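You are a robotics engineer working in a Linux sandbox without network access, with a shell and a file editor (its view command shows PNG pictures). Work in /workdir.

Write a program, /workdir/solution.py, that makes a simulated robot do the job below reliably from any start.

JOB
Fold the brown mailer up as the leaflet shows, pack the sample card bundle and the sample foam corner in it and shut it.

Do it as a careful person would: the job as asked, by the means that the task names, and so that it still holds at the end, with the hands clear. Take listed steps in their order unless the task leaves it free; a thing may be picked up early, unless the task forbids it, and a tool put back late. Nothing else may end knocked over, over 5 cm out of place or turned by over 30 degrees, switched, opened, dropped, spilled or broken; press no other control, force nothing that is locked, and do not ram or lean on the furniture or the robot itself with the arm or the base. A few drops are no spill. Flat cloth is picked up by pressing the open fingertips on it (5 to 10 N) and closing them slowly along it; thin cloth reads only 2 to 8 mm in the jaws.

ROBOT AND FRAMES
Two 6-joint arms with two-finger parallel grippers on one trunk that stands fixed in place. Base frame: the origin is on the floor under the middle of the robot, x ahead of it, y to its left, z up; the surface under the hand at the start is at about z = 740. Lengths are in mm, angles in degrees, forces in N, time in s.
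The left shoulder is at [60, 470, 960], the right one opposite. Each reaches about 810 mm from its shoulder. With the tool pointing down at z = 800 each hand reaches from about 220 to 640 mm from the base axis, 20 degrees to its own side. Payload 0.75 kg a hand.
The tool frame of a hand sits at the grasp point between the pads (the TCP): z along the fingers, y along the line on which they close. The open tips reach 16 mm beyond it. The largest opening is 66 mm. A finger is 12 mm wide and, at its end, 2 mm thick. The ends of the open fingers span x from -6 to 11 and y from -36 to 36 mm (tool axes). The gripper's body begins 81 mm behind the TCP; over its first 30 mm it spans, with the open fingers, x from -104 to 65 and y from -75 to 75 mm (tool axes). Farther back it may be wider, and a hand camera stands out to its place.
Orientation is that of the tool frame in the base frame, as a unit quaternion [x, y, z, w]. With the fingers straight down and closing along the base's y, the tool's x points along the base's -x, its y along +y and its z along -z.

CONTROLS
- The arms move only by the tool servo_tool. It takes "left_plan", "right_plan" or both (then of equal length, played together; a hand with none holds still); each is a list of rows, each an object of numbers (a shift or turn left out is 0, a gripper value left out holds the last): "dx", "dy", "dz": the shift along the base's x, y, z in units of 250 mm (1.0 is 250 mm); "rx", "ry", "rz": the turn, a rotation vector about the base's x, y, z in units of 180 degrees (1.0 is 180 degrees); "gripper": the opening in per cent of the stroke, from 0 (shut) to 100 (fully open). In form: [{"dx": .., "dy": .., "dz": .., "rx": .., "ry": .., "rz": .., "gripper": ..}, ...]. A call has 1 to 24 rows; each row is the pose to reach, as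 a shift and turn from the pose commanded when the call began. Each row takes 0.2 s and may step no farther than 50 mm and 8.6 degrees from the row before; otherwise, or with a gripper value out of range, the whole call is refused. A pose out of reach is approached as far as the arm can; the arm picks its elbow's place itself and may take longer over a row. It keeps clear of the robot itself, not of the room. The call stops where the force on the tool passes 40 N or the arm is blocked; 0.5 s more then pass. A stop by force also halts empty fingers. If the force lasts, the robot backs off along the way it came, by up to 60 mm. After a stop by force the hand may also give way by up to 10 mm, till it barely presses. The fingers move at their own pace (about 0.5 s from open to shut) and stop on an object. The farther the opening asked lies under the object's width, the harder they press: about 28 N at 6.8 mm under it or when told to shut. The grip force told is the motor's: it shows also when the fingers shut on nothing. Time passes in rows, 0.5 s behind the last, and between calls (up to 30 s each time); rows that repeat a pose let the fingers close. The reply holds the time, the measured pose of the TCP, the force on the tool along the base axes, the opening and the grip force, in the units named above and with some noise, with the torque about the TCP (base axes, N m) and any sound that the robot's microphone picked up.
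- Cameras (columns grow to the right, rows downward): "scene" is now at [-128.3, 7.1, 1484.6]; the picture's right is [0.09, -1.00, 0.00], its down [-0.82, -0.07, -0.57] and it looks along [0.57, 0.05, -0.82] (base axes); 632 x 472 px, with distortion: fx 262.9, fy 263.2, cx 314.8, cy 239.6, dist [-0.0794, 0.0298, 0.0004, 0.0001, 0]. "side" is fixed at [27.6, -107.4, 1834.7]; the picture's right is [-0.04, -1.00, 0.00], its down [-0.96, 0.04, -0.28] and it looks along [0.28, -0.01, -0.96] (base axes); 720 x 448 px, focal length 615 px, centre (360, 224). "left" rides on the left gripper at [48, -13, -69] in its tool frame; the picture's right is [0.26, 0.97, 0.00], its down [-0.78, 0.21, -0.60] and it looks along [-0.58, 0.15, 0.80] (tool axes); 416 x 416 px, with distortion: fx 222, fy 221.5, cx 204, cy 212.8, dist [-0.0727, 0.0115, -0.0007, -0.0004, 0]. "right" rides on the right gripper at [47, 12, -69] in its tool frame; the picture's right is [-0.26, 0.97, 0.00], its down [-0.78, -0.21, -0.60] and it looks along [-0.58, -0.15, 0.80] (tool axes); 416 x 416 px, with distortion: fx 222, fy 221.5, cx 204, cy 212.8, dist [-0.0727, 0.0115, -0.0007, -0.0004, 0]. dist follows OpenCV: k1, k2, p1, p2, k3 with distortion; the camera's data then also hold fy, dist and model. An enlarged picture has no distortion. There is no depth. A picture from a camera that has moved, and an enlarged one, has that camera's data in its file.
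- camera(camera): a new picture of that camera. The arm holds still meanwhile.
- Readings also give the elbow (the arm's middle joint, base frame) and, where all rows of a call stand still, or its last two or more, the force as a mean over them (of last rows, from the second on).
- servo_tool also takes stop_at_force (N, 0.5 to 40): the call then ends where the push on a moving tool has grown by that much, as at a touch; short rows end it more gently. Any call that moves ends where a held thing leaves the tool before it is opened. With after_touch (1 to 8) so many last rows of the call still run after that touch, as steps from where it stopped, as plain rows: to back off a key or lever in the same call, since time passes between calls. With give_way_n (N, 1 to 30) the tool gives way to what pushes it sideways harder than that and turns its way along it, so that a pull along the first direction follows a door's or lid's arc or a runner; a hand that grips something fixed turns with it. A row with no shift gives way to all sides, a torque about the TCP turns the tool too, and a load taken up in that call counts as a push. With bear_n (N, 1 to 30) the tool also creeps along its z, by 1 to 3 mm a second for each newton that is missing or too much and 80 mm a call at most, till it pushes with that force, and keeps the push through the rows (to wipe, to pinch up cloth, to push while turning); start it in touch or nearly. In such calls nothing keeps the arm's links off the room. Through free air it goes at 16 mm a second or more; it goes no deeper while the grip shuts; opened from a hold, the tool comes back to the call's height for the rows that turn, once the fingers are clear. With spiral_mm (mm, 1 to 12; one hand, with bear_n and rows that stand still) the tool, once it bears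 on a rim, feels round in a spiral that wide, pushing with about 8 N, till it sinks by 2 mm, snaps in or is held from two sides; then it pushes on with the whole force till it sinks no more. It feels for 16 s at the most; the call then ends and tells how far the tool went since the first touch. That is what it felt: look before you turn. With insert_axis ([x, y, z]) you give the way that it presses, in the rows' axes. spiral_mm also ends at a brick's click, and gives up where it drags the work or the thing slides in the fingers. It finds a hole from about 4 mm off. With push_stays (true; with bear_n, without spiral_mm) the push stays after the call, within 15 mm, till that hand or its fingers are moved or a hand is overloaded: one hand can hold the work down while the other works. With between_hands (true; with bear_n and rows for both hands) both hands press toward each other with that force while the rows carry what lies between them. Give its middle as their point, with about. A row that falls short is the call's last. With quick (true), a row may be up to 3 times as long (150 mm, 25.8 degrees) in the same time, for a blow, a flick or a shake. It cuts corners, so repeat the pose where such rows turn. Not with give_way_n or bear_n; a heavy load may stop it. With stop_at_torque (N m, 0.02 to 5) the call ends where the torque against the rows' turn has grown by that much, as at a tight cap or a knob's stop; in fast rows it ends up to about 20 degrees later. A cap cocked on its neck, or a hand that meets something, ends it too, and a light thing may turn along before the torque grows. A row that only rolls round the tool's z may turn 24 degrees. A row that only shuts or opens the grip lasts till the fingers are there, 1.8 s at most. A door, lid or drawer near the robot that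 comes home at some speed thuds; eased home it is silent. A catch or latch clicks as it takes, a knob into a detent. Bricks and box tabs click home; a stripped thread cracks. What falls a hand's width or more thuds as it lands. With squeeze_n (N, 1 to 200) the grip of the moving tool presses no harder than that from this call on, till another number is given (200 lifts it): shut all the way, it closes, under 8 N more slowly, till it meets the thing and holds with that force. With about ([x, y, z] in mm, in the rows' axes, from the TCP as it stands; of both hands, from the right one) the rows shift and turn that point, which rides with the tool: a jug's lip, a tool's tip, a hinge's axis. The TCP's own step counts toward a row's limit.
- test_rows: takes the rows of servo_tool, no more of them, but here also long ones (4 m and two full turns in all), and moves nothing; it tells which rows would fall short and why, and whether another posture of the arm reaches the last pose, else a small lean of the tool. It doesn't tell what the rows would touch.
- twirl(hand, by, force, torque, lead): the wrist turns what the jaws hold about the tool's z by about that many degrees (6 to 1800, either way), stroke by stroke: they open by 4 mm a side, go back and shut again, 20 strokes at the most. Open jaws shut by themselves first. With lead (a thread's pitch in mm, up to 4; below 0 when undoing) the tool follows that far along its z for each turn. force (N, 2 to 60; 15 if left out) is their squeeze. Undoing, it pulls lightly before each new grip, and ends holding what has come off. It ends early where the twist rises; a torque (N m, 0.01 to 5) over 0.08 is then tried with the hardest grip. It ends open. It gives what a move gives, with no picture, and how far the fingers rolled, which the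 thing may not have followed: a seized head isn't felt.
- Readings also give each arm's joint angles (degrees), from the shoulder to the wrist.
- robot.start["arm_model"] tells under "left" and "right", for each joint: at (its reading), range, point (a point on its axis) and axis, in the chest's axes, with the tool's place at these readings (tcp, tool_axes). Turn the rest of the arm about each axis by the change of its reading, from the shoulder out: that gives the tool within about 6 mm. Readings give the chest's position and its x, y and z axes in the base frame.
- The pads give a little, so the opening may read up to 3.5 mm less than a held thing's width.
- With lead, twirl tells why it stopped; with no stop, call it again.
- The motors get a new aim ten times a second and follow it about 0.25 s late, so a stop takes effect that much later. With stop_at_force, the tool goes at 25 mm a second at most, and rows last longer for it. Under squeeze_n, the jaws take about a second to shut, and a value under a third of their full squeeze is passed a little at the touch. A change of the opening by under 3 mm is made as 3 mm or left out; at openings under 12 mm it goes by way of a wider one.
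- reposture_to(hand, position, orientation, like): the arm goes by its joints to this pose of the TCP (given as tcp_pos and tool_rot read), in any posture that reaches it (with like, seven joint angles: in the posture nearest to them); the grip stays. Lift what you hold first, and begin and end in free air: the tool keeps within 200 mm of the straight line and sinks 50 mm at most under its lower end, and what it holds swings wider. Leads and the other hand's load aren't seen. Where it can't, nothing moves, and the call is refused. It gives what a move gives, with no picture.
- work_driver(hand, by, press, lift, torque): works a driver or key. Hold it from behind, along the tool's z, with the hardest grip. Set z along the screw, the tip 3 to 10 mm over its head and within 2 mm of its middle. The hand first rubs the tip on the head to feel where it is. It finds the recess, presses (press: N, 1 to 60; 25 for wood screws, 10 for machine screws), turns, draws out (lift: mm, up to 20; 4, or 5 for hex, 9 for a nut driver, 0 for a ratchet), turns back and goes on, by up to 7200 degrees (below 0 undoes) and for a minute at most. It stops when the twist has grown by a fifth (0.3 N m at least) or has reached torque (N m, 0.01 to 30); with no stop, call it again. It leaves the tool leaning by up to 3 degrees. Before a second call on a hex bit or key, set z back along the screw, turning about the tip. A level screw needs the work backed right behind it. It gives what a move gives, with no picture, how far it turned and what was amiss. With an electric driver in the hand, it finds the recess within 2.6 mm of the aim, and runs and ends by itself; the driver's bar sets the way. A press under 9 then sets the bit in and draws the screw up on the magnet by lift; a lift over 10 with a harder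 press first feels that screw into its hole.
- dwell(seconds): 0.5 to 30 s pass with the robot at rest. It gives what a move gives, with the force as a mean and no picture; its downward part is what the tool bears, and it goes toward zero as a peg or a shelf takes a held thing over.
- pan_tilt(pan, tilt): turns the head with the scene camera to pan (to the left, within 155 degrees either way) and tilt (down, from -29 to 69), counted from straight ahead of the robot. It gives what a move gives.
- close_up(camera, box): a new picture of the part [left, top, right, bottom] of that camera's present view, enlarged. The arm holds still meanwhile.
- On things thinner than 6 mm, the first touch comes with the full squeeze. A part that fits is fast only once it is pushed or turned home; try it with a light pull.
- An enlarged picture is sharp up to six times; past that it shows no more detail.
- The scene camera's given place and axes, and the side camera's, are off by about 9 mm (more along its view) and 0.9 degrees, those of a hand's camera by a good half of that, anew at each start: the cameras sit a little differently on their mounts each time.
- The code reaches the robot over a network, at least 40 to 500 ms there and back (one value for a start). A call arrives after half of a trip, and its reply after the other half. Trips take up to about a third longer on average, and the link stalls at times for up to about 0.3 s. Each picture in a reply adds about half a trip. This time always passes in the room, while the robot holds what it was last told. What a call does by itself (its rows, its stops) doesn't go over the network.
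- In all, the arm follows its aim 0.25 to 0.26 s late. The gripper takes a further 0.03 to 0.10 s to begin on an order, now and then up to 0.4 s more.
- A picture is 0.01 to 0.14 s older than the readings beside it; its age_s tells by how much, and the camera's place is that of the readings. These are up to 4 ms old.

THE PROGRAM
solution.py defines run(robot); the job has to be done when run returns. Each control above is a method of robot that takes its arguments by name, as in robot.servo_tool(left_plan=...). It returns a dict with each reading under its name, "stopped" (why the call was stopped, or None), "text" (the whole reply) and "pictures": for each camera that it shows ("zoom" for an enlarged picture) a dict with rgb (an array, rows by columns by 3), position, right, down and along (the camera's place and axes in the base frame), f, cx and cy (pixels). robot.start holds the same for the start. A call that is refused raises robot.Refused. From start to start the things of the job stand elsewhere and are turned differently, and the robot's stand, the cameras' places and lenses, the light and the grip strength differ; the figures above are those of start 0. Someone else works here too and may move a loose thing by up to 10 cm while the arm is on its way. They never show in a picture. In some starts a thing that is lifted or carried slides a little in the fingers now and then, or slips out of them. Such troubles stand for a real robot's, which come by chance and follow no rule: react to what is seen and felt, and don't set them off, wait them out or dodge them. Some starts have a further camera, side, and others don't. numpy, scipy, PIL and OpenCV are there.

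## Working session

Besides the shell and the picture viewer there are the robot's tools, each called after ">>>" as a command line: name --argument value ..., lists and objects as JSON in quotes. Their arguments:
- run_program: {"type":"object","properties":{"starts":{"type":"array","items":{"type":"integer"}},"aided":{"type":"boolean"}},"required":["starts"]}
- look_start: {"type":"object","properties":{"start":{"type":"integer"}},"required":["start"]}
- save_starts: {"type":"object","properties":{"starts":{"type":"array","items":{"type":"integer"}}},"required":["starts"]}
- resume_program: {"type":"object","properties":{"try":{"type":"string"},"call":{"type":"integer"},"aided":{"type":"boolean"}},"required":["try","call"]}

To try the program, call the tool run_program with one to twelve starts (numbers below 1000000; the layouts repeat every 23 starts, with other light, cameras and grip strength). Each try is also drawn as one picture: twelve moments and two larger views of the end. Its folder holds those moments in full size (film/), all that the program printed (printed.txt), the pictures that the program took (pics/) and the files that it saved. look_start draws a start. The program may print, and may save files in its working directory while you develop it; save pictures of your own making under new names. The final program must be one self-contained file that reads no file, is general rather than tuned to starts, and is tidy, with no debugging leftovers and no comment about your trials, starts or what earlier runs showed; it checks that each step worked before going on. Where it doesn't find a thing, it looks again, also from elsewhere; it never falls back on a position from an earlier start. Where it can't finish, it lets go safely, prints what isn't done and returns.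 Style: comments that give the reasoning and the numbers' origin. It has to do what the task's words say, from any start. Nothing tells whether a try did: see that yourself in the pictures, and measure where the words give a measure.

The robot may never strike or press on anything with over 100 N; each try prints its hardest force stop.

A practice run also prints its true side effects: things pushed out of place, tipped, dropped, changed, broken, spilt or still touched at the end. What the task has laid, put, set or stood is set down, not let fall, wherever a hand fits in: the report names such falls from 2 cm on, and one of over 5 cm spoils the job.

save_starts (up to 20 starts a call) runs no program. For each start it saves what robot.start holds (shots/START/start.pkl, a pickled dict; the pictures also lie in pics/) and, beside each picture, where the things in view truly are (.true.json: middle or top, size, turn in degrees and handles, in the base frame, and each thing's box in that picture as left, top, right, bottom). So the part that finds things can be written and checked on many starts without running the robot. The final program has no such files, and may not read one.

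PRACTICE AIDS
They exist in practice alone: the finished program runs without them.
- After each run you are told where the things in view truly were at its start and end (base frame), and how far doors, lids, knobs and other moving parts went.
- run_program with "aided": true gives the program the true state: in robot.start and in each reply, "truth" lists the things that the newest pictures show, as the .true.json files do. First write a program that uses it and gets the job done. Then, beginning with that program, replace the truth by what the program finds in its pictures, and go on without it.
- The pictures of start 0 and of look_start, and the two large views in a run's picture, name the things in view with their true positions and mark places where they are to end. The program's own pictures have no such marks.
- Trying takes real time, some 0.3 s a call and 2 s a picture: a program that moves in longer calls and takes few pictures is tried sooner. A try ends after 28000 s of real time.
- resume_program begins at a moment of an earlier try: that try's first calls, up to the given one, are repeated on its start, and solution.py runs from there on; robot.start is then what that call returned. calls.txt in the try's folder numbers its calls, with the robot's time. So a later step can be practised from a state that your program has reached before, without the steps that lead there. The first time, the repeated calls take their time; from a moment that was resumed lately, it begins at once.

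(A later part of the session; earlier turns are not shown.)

```bash
cd /workdir; cat src/c_vision.py src/d_arm.py
```

```text
# ---------------------------------------------------------------- pictures
class View:
    """A picture with its camera, and maps of how brown and how bright it is and of where the robot is."""

    def __init__(self, picture, gains=(1, 1, 1)):
        self.data = picture
        self.position = picture['position'] - TABLE
        self.axes = Rotation.from_matrix(np.c_[picture['right'], picture['down'], picture['along']]).as_matrix()
        self.rgb = cv2.GaussianBlur(picture['rgb'] * np.float32(gains), (0, 0), 0.7)
        self.size = np.array(self.rgb.shape[1::-1])
        self.bright = self.rgb.sum(2)
        self.brown = (self.rgb[..., 0] - self.rgb[..., 2]) / (self.bright + 60)
        # The robot is black or dark grey, while board and table keep their tint in a shadow; the opening spares thin edges.
        dark = (self.bright < 130) | ((self.bright < 260) & (np.ptp(self.rgb, axis=2) < 0.04 * self.bright + 3))
        dark &= (self.brown > -0.045) & (self.brown < 0.07)
        kernel = np.ones((5, 5), np.uint8)
        self.robot = cv2.dilate(cv2.morphologyEx(dark.astype(np.uint8), cv2.MORPH_OPEN, kernel), kernel).astype(np.float32)

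    def moved(self, change):
        """The same picture with its camera shifted by change[:3] and turned by change[3:]."""
        return self.at(self.position + change[:3], spin(change[3:]) @ self.axes)

    def at(self, position, axes):
        view = object.__new__(View)
        view.__dict__.update(self.__dict__, position=position, axes=axes)
        return view

    def project(self, points):
        d = (np.asarray(points, float) - self.position) @ self.axes
        depth = np.maximum(d[..., 2], 0.4 * np.linalg.norm(d, axis=-1))     # keeps what is behind out of the picture
        x, y = d[..., 0] / depth, d[..., 1] / depth
        if 'dist' in self.data:
            k1, k2, p1, p2, k3 = self.data['dist']
            r2 = x * x + y * y
            gain = 1 + r2 * (k1 + r2 * (k2 + r2 * k3))
            x, y = (x * gain + 2 * p1 * x * y + p2 * (r2 + 2 * x * x),
                    y * gain + 2 * p2 * x * y + p1 * (r2 + 2 * y * y))
        f = self.data['f']
        return np.stack([self.data['cx'] + f * x, self.data['cy'] + self.data.get('fy', f) * y], -1)

    def scale(self, mailer):
        """Pixels per mm at the mailer."""
        return self.data['f'] / np.linalg.norm(self.position - mailer.world([0, 0, 0]))

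    def evidence(self):
        """+1 where the picture is brown, -1 where it is not, and 0 on the robot."""
        return np.clip((self.brown - 0.06) / 0.05, -1, 1) * (1 - self.robot)

    def covered(self, outlines):
        """The pixels that some polygons in the room cover."""
        mask = np.zeros(self.brown.shape, np.uint8)
        for points in outlines:
            cv2.fillPoly(mask, [np.int32(self.project(points).round())], 1)
        return mask

    def inside(self, pixels):
        return ((pixels > 2) & (pixels < self.size - 3)).all(-1)


def sample(image, pixels):
    pixels = pixels.astype(np.float32)
    return cv2.remap(image, pixels[..., 0], pixels[..., 1], cv2.INTER_LINEAR, borderMode=cv2.BORDER_REPLICATE)


def make_edges(spacing=4.0):
    """Points along all panel edges: panel number, place in the flat blank, outward direction, is it a cut edge."""
    rows = []
    for number, panel in enumerate(PANELS.values()):
        corners = panel['outline']
        sense = np.sign(cv2.contourArea(corners.astype(np.float32), True))
        for i, (a, b) in enumerate(zip(corners, np.roll(corners, -1, 0))):
            along, count = unit(b - a), max(1, int(np.linalg.norm(b - a) / spacing))
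            for part in (np.arange(count) + 0.5) / count:
                rows.append([number, *(a + part * (b - a)), BOARD / 2, sense * along[1], -sense * along[0], 0, i in panel['cut']])
    rows = np.array(rows, float)
    return rows[:, 0].astype(int), rows[:, 1:4], rows[:, 4:7], rows[:, 7] > 0


EDGE_PANEL, EDGE_PLACE, EDGE_OUTWARD, EDGE_CUT = make_edges()


def edge_points(mailer, eye):
    """The edge points in the room and their directions: on the face turned to the eye, but on the outside of a wall."""
    placed = list(mailer.placed().values())
    R = np.array([p[0] for p in placed])[EDGE_PANEL]
    points = np.einsum('nij,nj->ni', R, EDGE_PLACE) + np.array([p[1] for p in placed])[EDGE_PANEL]
    normal = R[:, :, 2] * np.sign(((eye - points) * R[:, :, 2]).sum(1))[:, None]
    face = np.where(np.abs(R[:, 2:, 2]) < 0.4, -R[:, :, 2], normal)
    return points + face * BOARD / 2, np.einsum('nij,nj->ni', R, EDGE_OUTWARD), normal


def first_hit(mailer, eye, points):
    """For the rays from the eye through the points: the first panel met (or -1), and how far beyond the point."""
    rays = points - eye
    nearest, panel_hit = np.full(len(points), np.inf), np.full(len(points), -1)
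    for number, (name, (R, t)) in enumerate(mailer.placed().items()):
        origin, d = (eye - t) @ R, rays @ R
        reach = (BOARD / 2 - origin[2]) / np.where(np.abs(d[:, 2]) < 1e-9, 1e-9, d[:, 2])
        x, y = (origin[:2] + reach[:, None] * d[:, :2]).T[..., None]
        a = PANELS[name]['outline']
        b = np.roll(a, -1, 0)
        crossing = ((a[:, 1] > y) != (b[:, 1] > y)) & (x < a[:, 0] + (y - a[:, 1]) * (b[:, 0] - a[:, 0]) / (b[:, 1] - a[:, 1] + 1e-9))
        hit = (crossing.sum(1) % 2 == 1) & (reach > 0) & (reach < nearest)
        nearest[hit], panel_hit[hit] = reach[hit], number
    return panel_hit, (nearest - 1) * np.linalg.norm(rays, axis=1)


def seen_edges(view, mailer):
    """The edge points that the view should show: numbers, pixels, outward picture directions, is it the outline."""
    points, outward, normal = edge_points(mailer, view.position)
    pixels = view.project(points)
    along = view.project(points + np.cross(normal, outward)) - pixels
    across = np.c_[along[:, 1], -along[:, 0]] / (np.linalg.norm(along, axis=1, keepdims=True) + 1e-9)
    across *= np.sign(((view.project(points + outward) - pixels) * across).sum(1))[:, None]
    ray = points - view.position
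    ray /= np.linalg.norm(ray, axis=1, keepdims=True)
    aside = across @ view.axes[:, :2].T
    front, depth = first_hit(mailer, view.position, points - 2 * outward)
    visible = view.inside(pixels) & ((front == EDGE_PANEL) | (depth > -3)) & (np.abs((ray * normal).sum(1)) > 0.06)
    behind = first_hit(mailer, view.position, points + 5 * aside)[0]
    chosen = np.flatnonzero(visible & (np.linalg.norm(along, axis=1) > 0.05))
    return chosen, pixels[chosen], across[chosen], behind[chosen] < 0


def find_outline(view, pixels, across, reach):
    """Looks across the expected outline, up to reach pixels, for the step from brown to not brown."""
    steps = np.arange(-reach - 1.5, reach + 1.6, 0.5)
    line = pixels[:, None] + across[:, None] * steps[:, None]
    brown = sample(view.brown, line)
    free = (sample(view.robot, line) < 0.1) & view.inside(line)
    fall, steps = (brown[:, :-6] - brown[:, 6:]) * free[:, 3:-3], steps[3:-3]
    best = (np.minimum(fall, 0.25) * (1 - 0.3 * np.abs(steps) / reach) + 0.1 * fall).argmax(1).clip(2, len(steps) - 3)
    near = np.take_along_axis(fall, best[:, None] + np.arange(-2, 3), 1)
    weight = near.clip(0) ** 4 + 1e-12
    offset = steps[best] + 0.5 * weight @ np.arange(-2, 3) / weight.sum(1)
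    found = (near[:, 2] > 0.07) & (near[:, 0] > 0) & (near[:, 4] > 0)
    return pixels + across * offset[:, None], found, free[:, len(steps) // 2 + 3]


def fit_outline(scene, spread, reaches):
    """Fits parameters so that the model's outline lies on the pictured one.

    scene(parameters) gives the view and the mailer; spread is how far each parameter may be expected to be from
    zero. Returns the parameters, their information matrix, the number of outline points that agree, and their share.
    """
    spread = np.asarray(spread, float)
    x, prior = np.zeros(len(spread)), np.diag(spread ** -2)
    for reach in reaches:
        view, mailer = scene(x)
        chosen, pixels, across, outline = seen_edges(view, mailer)
        if mailer.boxed:
            outline &= EDGE_PLACE[chosen, 1] < 25
        if outline.sum() < 10:
            return x, prior, 0, 0.0
        target, found, free = find_outline(view, pixels[outline], across[outline], reach)
        chosen, target, across = chosen[outline][found], target[found], across[outline][found]

        def misses(parameters):
            v, m = scene(parameters)
            return ((v.project(edge_points(m, v.position)[0][chosen]) - target) * across).sum(1)

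        miss = misses(x)
        slope = np.stack([(misses(x + d) - miss) / d.sum() for d in np.diag(spread / 100)], 1)
        step = np.zeros(len(x))
        for k in range(5):
            # Cauchy weights with a shrinking scale: stray matches count less and less.
            scale = max(reach / (2 + 2 * k), 0.6)
            weight = 0.25 / (scale ** 2 + (miss + slope @ step) ** 2)
            information = slope.T @ (slope * weight[:, None]) + prior
            step = -np.linalg.solve(information, slope.T @ (weight * miss) + prior @ x)
        x = x + step
    agree = int((np.abs(miss + slope @ step) < 1.5).sum())
    return x, information, agree, agree / max(free.sum(), agree, 1)


def carried(name):
    """A panel and all that hang on it."""
    names = [name]
    for other, panel in PANELS.items():
        if panel['parent'] in names:
            names.append(other)
    return names


def contrast(view, scale):
    """Structure tensor (xx, xy, yy) of the colours' logarithms, per mm; scale is in pixels per mm."""
    logs = cv2.GaussianBlur(np.log(view.rgb + 20), (0, 0), 0.5 * scale)
    dy, dx = np.gradient(logs * scale, axis=(0, 1))
    return cv2.GaussianBlur(np.dstack([(dx * dx).mean(2), (dx * dy).mean(2), (dy * dy).mean(2)]), (0, 0), 1.0 * scale)


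def edge_support(view, tensor, mailer, name):
    """How well the picture bears out the free edges and the outline of a panel and of what hangs on it."""
    chosen, pixels, across, outline = seen_edges(view, mailer)
    keep = np.isin(EDGE_PANEL[chosen], [list(PANELS).index(n) for n in carried(name)]) & (EDGE_CUT[chosen] | outline)
    if not keep.any():
        return 0.0
    pixels, (nx, ny), outline = pixels[keep, None], across[keep].T, outline[keep]
    xx, xy, yy = sample(tensor, pixels)[:, 0].T
    sharp = np.sqrt(np.maximum(xx * nx * nx + 2 * xy * nx * ny + yy * ny * ny, 0))
    gap = across[keep, None] * 3.5 * view.scale(mailer)
    inner, outer = sample(view.brown, pixels - gap)[:, 0], sample(view.brown, pixels + gap)[:, 0]
    support = np.minimum(sharp / 0.06, 1) + outline * np.clip((inner - outer) / 0.12, 0, 1) - 0.5 * (1 + outline) - (inner < 0.04)
    return float(support @ (sample(view.robot, pixels)[:, 0] < 0.1))


# ---------------------------------------------------------------- the arms
JOINTS = [0, 1, 3, 4, 5, 6]          # the third of the seven readings is a fixed joint
OPEN = 66.0
TIP = np.array([2.5, 0.0, 16.0])     # middle between the finger ends, in the tool frame
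# The soft joints: degrees of give for each N m, and the usual size of three causes of lag with how much they vary:
# a constant, a sag for each N m of gravity, and friction (which at the shoulder grows with the load).
GIVE = np.radians([0.75, 0.26, 0.27, 0.7, 0.55, 0.7])
USUAL_LAG = np.radians([[0, 0, 0.25], [0.35, 0.09, 0.6], [0, 0.19, 0.55], [0, 0.4, 0.23], [0, 0.3, 0.25], [0, 0, 0.38]])
LAG_SPREAD = np.radians([0.3, 0.05, 0.12])
LAG_NOISE = np.radians(0.25)


class Way:
    """A pose of the TCP to pass through, the opening (None keeps it) and the force to exert there."""

    def __init__(self, p, R, opening=None, push=(0, 0, 0)):
        self.p, self.R, self.opening, self.push = np.asarray(p, float), R, opening, np.asarray(push, float)


class Arm:
    """One arm's kinematics, the errors of its readings, and how its soft joints lag behind their command."""

    def __init__(self, hand, start):
        model, chest = start['arm_model'][hand], np.array(start['chest position']) - TABLE
        self.hand = hand
        self.rest = np.radians(np.array(model['at'])[JOINTS])
        self.limits = np.radians(np.array(model['range'])[JOINTS])
        self.points = np.array(model['point'])[JOINTS] + chest
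        self.axes = np.array([unit(a) for a in np.array(model['axis'])[JOINTS]])
        self.tcp = np.array(model['tcp']) + chest
        self.tool = Rotation.from_matrix(np.array(model['tool_axes']).T).as_matrix()
        self.errors = np.zeros(18)       # joint zeros; shift and turn of the arm's foot; the same of its camera
        self.lag_terms, self.lag_doubt = USUAL_LAG.copy(), np.array([np.diag(LAG_SPREAD ** 2)] * 6)
        self.read(start)
        self.wanted, self.command, self.heading = self.q, self.q, np.zeros(6)
        self.opening, self.push, self.synced = OPEN, np.zeros(3), False
        self.trim = np.zeros(3)          # a local correction of the aim
        self.trail = []                  # the commands and openings since the hand was last in free air

    def read(self, reply):
        self.q = np.radians(np.array(reply[self.hand + '_joint angles'])[JOINTS])
        self.force = np.array(reply[self.hand + '_force'])
        self.width = reply[self.hand + '_gripper_width']

    def chain(self, q):
        """TCP, tool axes, joint places and joint axes as the robot itself reckons them."""
        R, t, points, axes = np.eye(3), np.zeros(3), [], []
        for point, axis, angle in zip(self.points, self.axes, q - self.rest):
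            points.append(R @ point + t)
            axes.append(R @ axis)
            Q = spin(axis * angle)
            R, t = R @ Q, t + R @ (point - Q @ point)
        return R @ self.tcp + t, R @ self.tool, np.array(points), np.array(axes)

    def pose(self, q=None, errors=None):
        """The true TCP and tool axes at these joint readings."""
        errors = self.errors if errors is None else errors
        p, R = self.chain((self.q if q is None else q) + errors[:6])[:2]
        Q = spin(errors[9:12])
        return self.points[1] + errors[6:9] + Q @ (p - self.points[1]), Q @ R

    def solve(self, p, R, q, limited=True):
        """Joint readings near q for a true pose, or None where it is out of reach."""
        for _ in range(40):
            p1, R1 = self.pose(q)
            miss = np.r_[p - p1, 200 * turn_between(R1, R)]      # 200 mm: from the wrist to the TCP
            if np.abs(miss).max() < 0.05:
                return q if not limited or ((q > self.limits[:, 0]) & (q < self.limits[:, 1])).all() else None
            tcp, _, points, axes = self.chain(q + self.errors[:6])
            J = np.r_[np.cross(axes, tcp - points).T, 200 * axes.T]
            step = np.linalg.solve(J.T @ J + 4 * np.eye(6), J.T @ miss)
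            q = q + step * min(1, 0.4 / np.abs(step).max())
        return None

    def posture(self, p, R, bend=1):
        """The posture for a pose: elbow up, and the wrist bent downward (1) or upward (-1)."""
        away = p - self.points[0]
        waist = np.arctan2(away[1], away[0]) * np.sign(self.axes[0, 2])
        q = self.solve(p, R, np.r_[waist, np.radians([10, 100, 0, 70, 0])], limited=False)
        if q is None:
            return None
        if wrap(q[4], 2 * np.pi) * bend < 0:
            q = q * [1, 1, 1, 1, -1, 1] + [0, 0, 0, np.pi, 0, np.pi]
        return self.solve(p, R, wrap(q, 2 * np.pi))

    def load(self, q):
        """Gravity's torque on the joints, from rough link masses (kg); only its change with posture matters."""
        p, R, points, axes = self.chain(q)
        masses = ((0.8, 1, 0.3 * points[1] + 0.7 * points[2]), (0.55, 2, 0.4 * points[2] + 0.6 * points[3]),
                  (0.4, 3, 0.4 * points[3] + 0.6 * points[4]), (0.85, 5, p - 110 * R[:, 2]))
        torque = np.zeros(6)
        for mass, last, centre in masses:
            torque[:last + 1] += mass * (axes * np.cross(centre - points, [0, 0, -0.00981])).sum(1)[:last + 1]
        return torque

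    def lag_causes(self, q, heading):
        load = self.load(q)
        return np.c_[np.ones(6), load, -heading * np.array([1, 0.08 + 0.142 * abs(load[1]), 1, 1, 1, 1])]

    def lag(self, q, heading):
        """Reading minus command in free air, for joints that last moved in the given senses."""
        return (self.lag_terms * self.lag_causes(q, heading)).sum(1)

    def learn(self, joints):
        """Refines the lag terms of these joints with the lag now read (a Kalman update)."""
        causes, surprise = self.lag_causes(self.q, self.heading), self.q - self.command - self.lag(self.q, self.heading)
        for k in np.flatnonzero(joints):
            gain = self.lag_doubt[k] @ causes[k] / (causes[k] @ self.lag_doubt[k] @ causes[k] + LAG_NOISE ** 2)
            self.lag_terms[k] += gain * np.clip(surprise[k], -3 * LAG_NOISE, 3 * LAG_NOISE)
            self.lag_doubt[k] -= np.outer(gain, causes[k] @ self.lag_doubt[k])

    def push_lost(self):
        """The robot may end a hard push without a word: the hand is still in its place, but reads next to no force."""
        hard = np.linalg.norm(self.push) > 18
        return hard and self.force @ -self.push < 0.3 * self.push @ self.push and np.linalg.norm(self.pose()[0] - self.pose(self.wanted)[0]) < 12

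    def lead(self, q, push):
        """How far the joints must be commanded beyond q for the fingertips to exert a force."""
        p, R, points, axes = self.chain(q)
        return GIVE * (np.cross(axes, p + R @ TIP - points) @ push) / 1000


def between(pose0, pose1, step, turn, least=1):
    """Evenly spaced poses after pose0 up to pose1, at most step mm and turn degrees apart."""
    (p0, R0), (p1, R1) = pose0, pose1
    v = turn_between(R0, R1)
    n = int(max(1, least, np.ceil(np.linalg.norm(p1 - p0) / step), np.ceil(np.degrees(np.linalg.norm(v)) / turn)))
    return [(p0 + (p1 - p0) * i / n, spin(v * i / n) @ R0) for i in range(1, n + 1)]


class Arms:
    """Moves both arms along true poses; each joint is commanded ahead by its sag and friction."""

    def __init__(self, robot):
        self.robot = robot
        self.arm = {hand: Arm(hand, robot.start) for hand in HANDS}
        self.reply, self.clicks, self.stopped = robot.start, 0, ''
        self.patience = np.inf           # how many more stops the present step may meet
        self.order = list(HANDS)         # the hand that moved last comes first

    def take(self, reply):
        self.reply = reply
        self.clicks += str(reply.get('heard', '')).count('click')
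        for arm in self.arm.values():
            arm.read(reply)
        return reply

    def reposture(self, hand, p, R, bend=1):
        """Goes to a pose by the robot's own joint move; after this the command is known in absolute terms."""
        arm = self.arm[hand]
        q = arm.posture(p, R, bend)
        if q is None:
            raise Blocked(f'the {hand} arm does not reach {np.round(p + TABLE)}')
        command = q - arm.lag(q, 0)
        p, R = arm.chain(command)[:2]
        try:
            self.take(self.robot.reposture_to(hand=hand, position=(p + TABLE).tolist(), like=np.insert(np.degrees(command), 2, 0).tolist(),
                                              orientation=Rotation.from_matrix(R).as_quat().tolist()))
        except self.robot.Refused as reason:
            raise Blocked(f'the {hand} arm finds no way to {np.round(p + TABLE)}') from reason
        arm.command, arm.wanted, arm.push, arm.trim, arm.synced, arm.trail = command, q, np.zeros(3), np.zeros(3), True, []

    def rows(self, commands):
        """Rows for the first commands, as many as one call takes, and how many commands are done after each."""
        plans, done = {hand: [] for hand in commands}, []
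        begin = last = {hand: self.arm[hand].chain(self.arm[hand].command)[:2] for hand in commands}
        for i in range(max(map(len, commands.values()))):
            now = {hand: path[min(i, len(path) - 1)] for hand, path in commands.items()}
            poses = {hand: self.arm[hand].chain(q)[:2] for hand, (q, _) in now.items()}
            steps = {hand: between(last[hand], poses[hand], 49, 8.5) for hand in commands}
            count = max(map(len, steps.values()))
            if len(done) + count > 24:
                break
            for hand, (p0, R0) in begin.items():
                for p, R in steps[hand] + steps[hand][-1:] * (count - len(steps[hand])):
                    values = np.r_[(p - p0) / 250, turn_between(R0, R) / np.pi]
                    plans[hand].append(dict(zip(('dx', 'dy', 'dz', 'rx', 'ry', 'rz'), values.tolist())))
                    if now[hand][1] is not None:
                        plans[hand][-1]['gripper'] = float(100 * now[hand][1] / OPEN)
            done += [i] * (count - 1) + [i + 1]
            last = poses
        return {hand + '_plan': plan for hand, plan in plans.items()}, done

    def reset(self, moving):
        """An overload resets the commands of both arms; returns what makes a still hand take up its push again."""
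        still = {hand: [(arm.command, None)] * 2 for hand, arm in self.arm.items() if hand not in moving}
        for arm in self.arm.values():
            arm.command, arm.synced = arm.q - arm.lag(arm.q, 0), False
        return still

    def play(self, commands, carrying=False, **options):
        """Sends lists of (joint command, opening); returns False if the robot was stopped on the way."""
        moving = list(commands)
        if any(arm.push_lost() for arm in self.arm.values()):
            self.say('PUSH LOST', self.reply['text'][-150:])
            commands = commands | self.reset(moving)
        while True:
            plans, done = self.rows(commands)
            reply = self.take(self.robot.servo_tool(**plans, **options))
            stopped, short = reply['stopped'], re.search(r'(left|right) hand out of reach.*', reply['text'])
            row = re.search(r'row (\d+)', stopped or (short[0] if short else ''))
            count = max(1, done[min(int(row[1]), len(done)) - 1] if row else done[-1])
            for hand, path in commands.items():
                arm = self.arm[hand]
                for arm.command, opening in path[:count]:
                    arm.opening = arm.opening if opening is None else opening
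                    arm.trail.append((arm.command, arm.opening))
            if short and not stopped:
                # The robot ends a call at a row that it cannot reach, and its command is then a little off ours.
                self.say('SHORT', short[0][50:])
                for hand in moving:
                    arm = self.arm[hand]
                    arm.wanted, arm.synced = arm.q, arm.synced and hand != short[1]
                self.stopped = short[0]
                return False
            if not stopped and count >= max(map(len, commands.values())):
                return True
            commands = {hand: path[count:] or path[-1:] for hand, path in commands.items()}
            if not stopped:
                continue
            still = self.reset(moving)
            commands |= still
            # A panel that slides along the fingers is also reported as a lost load; that is no reason to stop.
            if carrying or 'left the tool' not in stopped:
                for hand in moving:
                    self.arm[hand].wanted, self.arm[hand].push = self.arm[hand].q, np.zeros(3)
                if still:
                    self.play(still)
                self.stopped = stopped
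                return False

    def move(self, ways, step=40, turn=7, free=True, steady=False, **options):
        """Moves hands through lists of Ways, in rows of step mm and turn degrees; free says that nothing is touched."""
        commands, ends = {}, {}
        for hand, way in ways.items():
            arm, commands[hand] = self.arm[hand], []
            q, heading, push, run = arm.wanted, arm.heading, arm.push, np.zeros(6)
            last, goal = arm.pose(q), q + arm.lead(q, push)
            for point in way:
                p, next_push = point.p + arm.trim, point.push
                # A push grows by 4 N a row at most, so that the lagging arm lands softly.
                poses = between(last, (p, point.R), step, turn, np.ceil(np.abs(next_push - push).max() / 4))
                for pose, force in zip(poses, np.linspace(push, next_push, len(poses) + 1)[1:]):
                    q = arm.solve(*pose, q)
                    if q is None:
                        raise Blocked(f'the {hand} arm does not reach {np.round(pose[0] + TABLE)}')
                    change = q + arm.lead(q, force) - goal
                    goal = goal + change
                    heading = heading if steady else np.clip(heading + change / np.radians(0.08), -1, 1)
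                    run = np.where(run * change >= 0, run, 0) + change
                    commands[hand].append((goal - arm.lag(q, heading), point.opening))
                last, push = (p, point.R), next_push
            ends[hand] = q, heading, push, run
        self.order.sort(key=lambda hand: hand not in ways)
        if not self.play(commands, **options):
            self.patience -= 1
            if self.patience < 0:
                raise Blocked(f'the {self.order[0]} hand is blocked')
            return False
        for hand, (q, heading, push, run) in ends.items():
            arm = self.arm[hand]
            arm.wanted, arm.heading, arm.push = q, heading, push
            if free and arm.synced and not push.any():
                # Only a joint that has run clear of its sticking range tells anything about its lag.
                arm.learn(np.abs(run) > np.radians(0.7))
        return True

    def retreat(self):
        """Takes the hands back into free air the way they came, first the one that moved last.

        Jaws that have been open do not shut again on the way, or they might carry the mailer off.
        """
        for hand in self.order:
            arm = self.arm[hand]
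            if len(arm.trail) > 1:
                here = np.argmin([np.linalg.norm(arm.pose(q + arm.lag(q, 0))[0] - arm.pose()[0]) for q, _ in arm.trail])
                commands, openings = zip(*arm.trail[here::-1])
                openings = np.maximum(openings, np.minimum(np.maximum.accumulate(openings), 20))
                self.play({hand: list(zip(commands, openings))}, squeeze_n=200)
                arm.wanted, arm.push, arm.trail = arm.q, np.zeros(3), []
```

```bash
cd /workdir; cat src/e_find.py src/f_cell.py
```

```text
# ---------------------------------------------------------------- finding things
TABLE_TINT = -0.082                  # how brown the table is; the board is 0.14 and grey is 0


def table_map(view, image, xs, ys, height=0.0):
    """An image of the view laid out on a level plane: rows follow xs, columns follow ys."""
    grid = np.stack([*np.meshgrid(xs, ys, indexing='ij'), np.full((len(xs), len(ys)), height)], -1)
    pixels = view.project(grid)
    return sample(image, pixels) * (view.inside(pixels) if image.ndim == 2 else view.inside(pixels)[..., None])


def search_mailer(view, guess, turns, reach):
    """Coarse place of the mailer: its silhouette is slid and turned over a map of brown (+1) and not brown (-1)."""
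    cell, half = 4.0, 100
    count = int(reach / cell) + half
    xs, ys = (middle + cell * np.arange(-count, count + 1) for middle in (guess.x, guess.y))
    evidence = table_map(view, view.evidence(), xs, ys)
    evidence[xs < 215] = 0                           # the robot's deck hides the near part
    best = (-np.inf, None)
    for turn in turns:
        shape = np.zeros((2 * half + 1, 2 * half + 1), np.uint8)
        for outline in Mailer(guess.x, guess.y, guess.yaw + turn, guess.folds).outlines():
            rays = outline - view.position
            corners = (view.position - rays * view.position[2] / rays[:, 2:])[:, :2] - [guess.x, guess.y]
            cv2.fillPoly(shape, [np.round(corners[:, ::-1] / cell + half).astype(np.int32)], 1)
        # A rim of the opposite sign keeps the shape from settling inside something larger, such as the door.
        weights = 2.0 * shape - cv2.dilate(shape, np.ones((9, 9), np.uint8))
        if guess.boxed:                              # neither the contents nor the lid count
            toward_lid = cell * np.tensordot(yawed(guess.yaw + turn)[:2, 1], np.indices(shape.shape) - half, 1)
            weights = (weights - cv2.erode(shape, np.ones((9, 9), np.uint8))) * (toward_lid < 60)
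            weights /= np.abs(weights).sum()
        _, score, _, (column, row) = cv2.minMaxLoc(cv2.matchTemplate(evidence, weights.astype(np.float32), cv2.TM_CCORR))
        if score > best[0]:
            best = (score, Mailer(xs[row + half], ys[column + half], wrap(guess.yaw + turn), guess.folds))
    return best[1]


def fit_lid(views, box):
    """The folds of the lid and of what hangs on it whose silhouettes agree best with some views."""
    maps = [view.evidence() / view.scale(box) ** 2 for view in views]

    def merit(mailer):
        """In mm^2; where the pictures cannot tell, 2 mm^2 for each degree keep a fold as expected."""
        agreed = sum(float((view.covered(mailer.outlines()) * evidence).sum()) for view, evidence in zip(views, maps))
        return agreed - 2 * sum(abs(mailer.folds[name] - box.folds[name]) for name in ('flap', 'left wing', 'right wing'))

    best = box
    for lids, flaps in ((range(-12, 91, 6), range(0, 106, 15)), (range(-4, 5, 2), range(-10, 11, 5))):
        lid, flap = (0, 0) if best is box else (best.folds['lid'], best.folds['flap'])
        best = max((best.but({'lid': min(lid + a, 91), 'flap': flap + b}) for a in lids for b in flaps), key=merit)
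        for wing in ('left wing', 'right wing'):
            best = max((best.but({wing: angle}) for angle in (box.folds[wing], *range(-20, 71, 10))), key=merit)
    return best


def white_balance(view):
    """Gains for red, green and blue that take out a camera's colour cast, judged by the blue table top."""
    tint = np.percentile(table_map(view, view.brown, np.arange(250, 550, 5), np.arange(-350, 350, 5)), 25)
    change = (TABLE_TINT - tint) / 0.57              # red and blue make up 0.57 of brown's denominator
    return 1 + change, 1, 1 - change


def hull_of(mask, least):
    """Convex outline, as rows and columns, of those patches of a map that have at least so many cells."""
    patches = cv2.findContours(cv2.morphologyEx(mask.astype(np.uint8), cv2.MORPH_OPEN, np.ones((3, 3), np.uint8)),
                               cv2.RETR_EXTERNAL, cv2.CHAIN_APPROX_SIMPLE)[0]
    patches = [patch for patch in patches if cv2.contourArea(patch) > least]
    return cv2.convexHull(np.vstack(patches))[:, 0, ::-1].copy() if patches else np.zeros((1, 2), np.int32)


def depth_in(outline, points):
    """How far each point lies inside a polygon (below zero: outside)."""
    outline = np.asarray(outline, np.float32)
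    return np.array([cv2.pointPolygonTest(outline, (float(x), float(y)), True) for x, y in np.atleast_2d(points)[:, :2]])


# The gripper's rail, its two cameras, the wrist and the roots of the fingers as boxes (least and greatest x, y, z) in the tool frame.
HAND_BOXES = np.array([[(-25, -77, -110), (25, 77, -81)], [(30, -30, -105), (68, 30, -62)],
                       [(-104, -23, -150), (-25, 23, -95)], [(-30, -30, -220), (30, 30, -110)],
                       [(-18, -20, -81), (23, 20, -30)]], float)
HAND_CORNERS = np.array([(x, y, z) for box in HAND_BOXES for x in box[:, 0] for y in box[:, 1] for z in box[:, 2]])


def off_hand(way, points):
    """Least distance of some points from the body of a hand."""
    local = ((points - way.p) @ way.R)[:, None]
    return np.linalg.norm(np.maximum(HAND_BOXES[:, 0] - local, local - HAND_BOXES[:, 1]).clip(0), axis=2).min()


class Room:
    """The table top and the leaflet that stands on it, as outlines from above."""

    def __init__(self, view, blank):
        cell, origin = 5.0, np.array([180.0, -800.0])
        xs, ys = origin[0] + cell * np.arange(160), origin[1] + cell * np.arange(320)
        brown, robot = table_map(view, view.brown, xs, ys), table_map(view, view.robot, xs, ys)
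        blue = brown < 0.55 * TABLE_TINT
        table = cv2.boxPoints(cv2.minAreaRect(hull_of(blue, 400)))
        bare = cv2.fillConvexPoly(np.zeros(blue.shape, np.uint8), np.int32(table[:, ::-1]), 1)
        for outline in blank.outlines():
            corners = (outline[:, :2] - origin) / cell
            cv2.fillPoly(bare, [np.int32(corners[:, ::-1].round())], 0)
        # The leaflet is what covers the table without being blue or brown and is larger than the foam corner.
        white = (cv2.erode(bare, np.ones((9, 9))) > 0) & (np.abs(brown - 0.035) < 0.06) & (robot < 0.5) & (xs > 250)[:, None]
        self.table, self.leaflet = origin + cell * table, origin + cell * hull_of(white, 250)

    def off_leaflet(self, points):
        """Distance of points from the leaflet, which leans back by a fifth of its height."""
        points = np.atleast_2d(points)
        away = points[:, :2] / np.linalg.norm(points[:, :2], axis=1, keepdims=True)
        return -depth_in(self.leaflet, points[:, :2] - 0.2 * points[:, 2:] * away).max()

    def misfit(self, view, mailer):
        """The area in cm^2, within 45 mm of the mailer's silhouette, where picture and model clearly disagree."""
        scale, shape = view.scale(mailer), view.covered(mailer.outlines())
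        table, leaflet = (view.covered([outline @ np.eye(2, 3)]) for outline in (self.table, self.leaflet))
        outside, inside = (cv2.distanceTransform(mask, cv2.DIST_L2, 3) / scale for mask in (1 - shape, shape))
        wrong = ((outside > 5) & (outside < 45) & (table > leaflet) & (view.brown > 0.09)) | ((inside > 5) & (view.brown < 0.5 * TABLE_TINT))
        return (wrong & (view.robot < 0.1)).sum() / (10 * scale) ** 2

    def clearance(self, way):
        """How far a hand stays from the leaflet and from the robot's deck (edge at x = 185, top at z = 93)."""
        corners = way.p + HAND_CORNERS @ way.R.T
        return min(self.off_leaflet(corners), (corners - [185, 0, 93])[:, ::2].max(1).min())


THICK = 17.0                         # height of both things to be packed
BLUE, CARD, WHITE = (85, 110, 140), (170, 135, 90), (215, 215, 210)


def block(x0, x1, y0, y1):
    return np.array([(x0, y0), (x1, y0), (x1, y1), (x0, y1)], float)


# Each thing from above, as coloured blocks in mm.
LOOKS = {'card bundle': [(block(-25, 25, -45, 45), (160, 110, 55)), (block(-26.5, 26.5, 12.3, 30.5), WHITE),
                         (block(-26.5, 26.5, -18.2, 0), WHITE)],
         'foam corner': [(block(-35, 35, -35, -11), WHITE), (block(-35, -11, -35, 35), WHITE)]}


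class Thing:
    """One of the things to be packed, where it lies, and how well the picture matched it (1 at best)."""

    def __init__(self, name, x, y, yaw, match=1.0):
        self.name, self.middle, self.yaw, self.match = name, np.array([x, y, 0.0]), yaw, match

    def world(self, point):
        return np.asarray(point, float) @ yawed(self.yaw).T + self.middle

    def corners(self):
        flat = np.vstack([corners for corners, _ in LOOKS[self.name]])
        return self.world(np.c_[flat, np.zeros(len(flat))])


def hues(rgb):
    """How brown a picture is, with just a little of how bright: this hardly changes in a shadow."""
    bright = rgb.sum(2) + 60
    return np.dstack([(rgb[..., 0] - rgb[..., 2]) / bright, 0.07 * np.log(bright)])


def match_thing(view, name, near, reach, cell, yaws, top=THICK, ground=BLUE, looks=np.asarray):
    """Slides and turns a drawing of the thing over a map of the plane of its top face, and compares their looks."""
    half = int(62 / cell)
    xs, ys = (near[k] + cell * np.arange(-int(reach[k] / cell) - half, int(reach[k] / cell) + half + 1) for k in (0, 1))
    colours = cv2.GaussianBlur(view.rgb, (0, 0), max(0.3, 0.4 * cell * view.data['f'] / np.linalg.norm(view.position - [*near[:2], top])))
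    image = table_map(view, colours, xs, ys, top)
    seen = table_map(view, 1 - view.robot, xs, ys, top) > 0.5
    if seen.mean() < 0.2:
        return Thing(name, *near[:2], 0, 0.0)
    image = looks(np.where(seen[..., None], image, np.median(image[seen], 0)))
    foot = (view.position - near)[:2] * THICK / (view.position[2] - top + THICK)     # where the sides show
    best = Thing(name, *near[:2], 0, 0.0)
    for yaw in yaws:
        drawing = np.full((2 * half + 1, 2 * half + 1, 3), ground, np.uint8)
        for shade, shifts in ((0.55, (0 * foot, foot)), (1, (0 * foot,))):
            for corners, colour in LOOKS[name]:
                points = np.vstack([corners @ yawed(yaw)[:2, :2].T + shift for shift in shifts]) / cell + half
                hull = cv2.convexHull(np.round(16 * points[:, ::-1]).astype(np.int32))
                cv2.fillConvexPoly(drawing, hull, [shade * c for c in colour], cv2.LINE_AA, 4)
        scores = cv2.matchTemplate(image, looks(cv2.GaussianBlur(drawing.astype(np.float32), (0, 0), 0.8)), cv2.TM_CCOEFF_NORMED)
        _, score, _, (column, row) = cv2.minMaxLoc(np.nan_to_num(scores))
        if score > best.match:
            best = Thing(name, xs[row + half], ys[column + half], yaw, score)
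    return best


def find_thing(view, name, near, reach, **options):
    thing = match_thing(view, name, near, reach, 3, range(0, 360, 8), **options)
    return match_thing(view, name, thing.middle, (9, 9), 1, thing.yaw + np.arange(-9, 9.1, 1.5), **options)


def finger_corner(side, width):
    """The corner of a finger end that stands out farthest in the hand's picture, in the tool frame."""
    return np.array([6.5, side * (width / 2 + 0.9), 17.3])


def find_finger_corner(view, guess, side):
    """The outermost point of the black finger near the expected pixel."""
    (x, y), half = np.round(guess).astype(int), 36
    patch = cv2.resize(view.bright[y - half:y + half, x - half:x + half], None, fx=4, fy=4)
    dark = (patch < 0.45 * np.percentile(patch, [5, 75]).sum()).astype(np.uint8)
    count, labels, stats, _ = cv2.connectedComponentsWithStats(dark)
    if count < 2:
        return guess
    rows, columns = np.nonzero(labels == 1 + stats[1:, cv2.CC_STAT_AREA].argmax())
    i = (-rows - side * 0.5 * columns).argmax()
    return (np.array([columns[i], rows[i]]) + 0.5) / 4 - 0.5 + [x - half, y - half]


# ---------------------------------------------------------------- the work cell
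DOWN = aim([0, 0, -1], [-1, 0, 0])
REST = {'left': np.array([300.0, 400, 210]), 'right': np.array([300.0, -400, 210])}
# Hand poses for calibrating: lean of the fingers forward and inward, turn about the vertical, distance of the camera.
# None leans straight away from the shoulder, where the wrist would be singular.
SURVEY = ((0.0, 0.0, -20, 290), (0.5, -0.2, -50, 230), (0.3, -0.3, -100, 250), (0.0, 0.0, -90, 210), (-0.25, 0.3, -70, 280),
          (-0.3, 0.6, 10, 270), (-0.4, 0.6, 60, 230), (0.1, 0.2, 100, 260), (0.0, 0.2, 40, 220), (0.2, 0.1, -10, 240))


class Cell(Arms):
    """The arms together with the cameras and what is known of the mailer."""

    def __init__(self, robot):
        super().__init__(robot)
        self.overview = View(robot.start['pictures']['scene'])
        self.scene_error, self.gains = np.zeros(6), (1, 1, 1)
        self.mailer = None

    def picture(self, camera, gains=(1, 1, 1)):
        return View(self.robot.camera(camera=camera)['pictures'][camera], gains)

    def scene(self):
        return self.picture('scene', self.gains).moved(self.scene_error)

    def hand_view(self, hand):
        """A picture of a hand's camera, with the camera where the calibration puts it."""
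        (p, R), mount = self.arm[hand].pose(), self.arm[hand].mount
        return self.picture(hand).at(p + R @ mount.position, R @ mount.axes)

    def close_up(self, points):
        """An enlarged scene picture that holds the given points."""
        pixels = self.overview.moved(self.scene_error).project(points)
        size = self.overview.size
        half = np.minimum(size / 2, size * max(((np.ptp(pixels, axis=0) / 2 + 8) / size).max(), 1 / 12))
        middle = np.clip((pixels.min(0) + pixels.max(0)) / 2, half, size - half)
        box = [int(v) for v in (*(middle - half), *(middle + half))]
        return View(self.robot.close_up(camera='scene', box=box)['pictures']['zoom'], self.gains).moved(self.scene_error)

    def mailer_view(self, mailer):
        return self.close_up(np.vstack(mailer.outlines()))

    def fit_mailer(self, view, guess, folds=None, slack=10.0):
        """Fits the place, and the creases in folds (name: expected error in degrees), to a view."""
        folds = folds or {}

        def changed(x):
            return Mailer(guess.x + x[0], guess.y + x[1], guess.yaw + x[2],
                          guess.folds | {name: guess.folds[name] + d for name, d in zip(folds, x[3:])})

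        scale = view.data['f'] / np.linalg.norm(view.position - guess.world([0, 0, 0]))     # pixels per mm
        reaches = [max(4, round(slack * scale * k)) for k in (2, 2, 1.2, 0.7)] + [4, 4]
        x, _, count, share = fit_outline(lambda x: (view, changed(x)), [slack, slack, slack / 3, *folds.values()], reaches)
        return changed(x), count, share

    def find_blank(self):
        guess = search_mailer(self.scene(), Mailer(350, 0, 0), range(0, 360, 4), 260)
        view = self.mailer_view(guess)
        blank = self.fit_mailer(view, guess)[0]
        _, _, count, share = self.fit_camera(view, blank)
        return (blank, view) if count > 120 and share > 0.6 else (None, None)

    @staticmethod
    def fit_camera(view, blank):
        return fit_outline(lambda x: (view.moved(x), blank), [12] * 3 + [0.02] * 3, (30, 30, 20, 12, 8, 5, 4))

    def survey_poses(self, hand, blank):
        """Hand poses from which the hand's camera looks at the blank."""
        s = -SIDE[hand]
        for forward, inward, yaw, distance in SURVEY:
            R = aim([forward, -s * inward, -1], yawed(s * yaw) @ [-1, 0, 0])
            target = np.array([min(blank.x + 40, 390), blank.y + s * 50, 0])
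            p = target - R @ (distance * unit([-0.58, 0.15 * s, 0.8]) + [48, -13 * s, -69])
            # Stay above the deck's edge, short of the leaflet and within easy reach.
            yield np.array([np.clip(p[0], 250, 370), s * np.clip(s * p[1], -20, 400), max(p[2], 115)]), R

    def survey(self, hand, blank):
        """Pictures of the blank from many postures; each gives the true pose of the camera relative to the blank."""
        arm, fixes, corners = self.arm[hand], [], []
        for p, R in self.survey_poses(hand, blank):
            if arm.solve(p, R, arm.wanted) is None:
                continue
            self.move({hand: [Way(p, R, OPEN)]}, step=48, turn=8)
            view = self.picture(hand)
            p, R = arm.pose()
            mount = view.at((view.position - p) @ R, R.T @ view.axes)
            corners.append([find_finger_corner(view, mount.project(finger_corner(side, arm.width)), side) for side in (-1, 1)])
            x, information, count, share = fit_outline(lambda x: (view.moved(x), blank), [20] * 3 + [0.06] * 3,
                                                       (35, 35, 30, 20, 12, 8, 5, 4))
            if count > 60 and share > 0.6:
                # Play in the joints adds about 0.5 mm and 0.1 degrees to the fit's own uncertainty.
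                doubt = np.linalg.inv(information) + np.diag([0.5] * 3 + [0.002] * 3) ** 2
                fixes.append((arm.q, view.moved(x), np.linalg.cholesky(np.linalg.inv(doubt)).T))
        self.move({hand: [Way(REST[hand], DOWN, OPEN)]}, step=48, turn=8)
        return fixes, mount, np.median(corners, 0), arm.width

    def calibrate(self):
        """Finds the errors of both arms and of the scene camera, with the flat blank as the gauge."""
        blank, view = self.find_blank()
        if blank is None:
            return False
        for arm in self.arm.values():
            arm.errors = np.zeros(18)
        surveys = {hand: self.survey(hand, blank) for hand in HANDS}
        again = self.find_blank()[0]
        if (again is None or np.hypot(again.x - blank.x, again.y - blank.y) > 2 or abs(wrap(again.yaw - blank.yaw)) > 1
                or min(len(s[0]) for s in surveys.values()) < 5):
            return False
        # Expected sizes: joint zeros, the arm's foot, the camera's mount; then the blank's place and the table's height.
        sizes = np.r_[np.radians([1, 1, 1, 2.5, 2.5, 2.5]), [4] * 3, np.radians([0.3] * 3), [4] * 3, np.radians([0.35] * 3)]
        sizes = np.r_[sizes, sizes, 20, 20, 10, 0.03]

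        def misses(x):
            out, pivot, Q = [x / sizes], blank.world([0, 0, 0]), spin([0, 0, x[39]])
            for hand, errors in zip(HANDS, (x[:18], x[18:36])):
                fixes, mount, corners, width = surveys[hand]
                mount = mount.moved(errors[12:])
                out.append((mount.project([finger_corner(side, width) for side in (-1, 1)]) - corners).ravel() / 0.8)
                for q, seen, weight in fixes:
                    p, R = self.arm[hand].pose(q, errors)
                    position = pivot + x[36:39] + Q @ (seen.position - pivot)
                    out.append(weight @ np.r_[p + R @ mount.position - position, turn_between(Q @ seen.axes, R @ mount.axes)])
            return np.concatenate(out)

        x = least_squares(misses, np.zeros(40), x_scale=sizes, loss='soft_l1', f_scale=2).x
        for hand, errors in zip(HANDS, (x[:18], x[18:36])):
            errors[8] -= x[38]
            self.arm[hand].errors, self.arm[hand].mount = errors, surveys[hand][1].moved(errors[12:])
        self.mailer = Mailer(blank.x + x[36], blank.y + x[37], blank.yaw + np.degrees(x[39]))
        change = self.fit_camera(view, self.mailer)[0]
        self.scene_error = np.r_[self.scene_error[:3] + change[:3],
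                                 turn_between(np.eye(3), spin(change[3:]) @ spin(self.scene_error[3:]))]
        return True

    def prepare(self):
        for hand in HANDS:
            self.reposture(hand, REST[hand], DOWN)
        self.gains = white_balance(self.scene())
        if not any(self.calibrate() for _ in range(3)):
            raise Failed('the flat mailer was not found')
        self.room = Room(self.scene(), self.mailer)

    def look(self, expected=None, measure=()):
        """Finds the mailer again, its creases being about as expected, and measures the creases named."""
        guess, before = self.mailer.but(expected), self.mailer.folds
        for _ in range(3):
            view = self.close_up(np.vstack(self.mailer.outlines() + guess.outlines() + [guess.world([[-130, -100, 0], [130, -100, 0]])]))
            found = search_mailer(view, guess, range(-44, 45, 4), 130)
            if np.hypot(found.x - guess.x, found.y - guess.y) < 20 and abs(wrap(found.yaw - guess.yaw)) < 10:
                break
            guess = self.mailer = search_mailer(self.scene(), guess, range(-60, 61, 4), 170)
        tensor = contrast(view, view.scale(found))
        loose = {name: 5 for name in ('back', 'lid', 'flap') if guess.folds['back'] > 5}
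        mailer = self.fit_mailer(view, found, loose, 6)[0]
        for name in measure:
            # What hangs on the panel is either as expected or, if the step failed, as it was.
            unchanged = mailer.but({other: before[other] for other in carried(name)})
            bases = [mailer] + [unchanged] * any(unchanged.folds[other] != mailer.folds[other] for other in carried(name)[1:])
            mailer = max((base.but({name: float(angle)}) for base in bases for angle in range(-50 if 'ear' in name else -4, 131, 4)),
                         key=lambda m: edge_support(view, tensor, m, name))
        self.mailer = self.fit_mailer(view, mailer, loose | dict.fromkeys(measure, 3), 4)[0]
        return view

    def look_among(self, outcomes, measure):
        """Tries each outcome that a step may have had, keeps the one that fits the pictures best and returns it."""
        before, results = self.mailer, []
        for expected in outcomes:
            self.mailer = before
            view = self.look(expected, measure)
            results.append((self.room.misfit(view, self.mailer), self.mailer, expected))
        self.say('misfits', *[result[0] for result in results])
        _, self.mailer, expected = min(results, key=lambda result: result[0])
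        return expected
```

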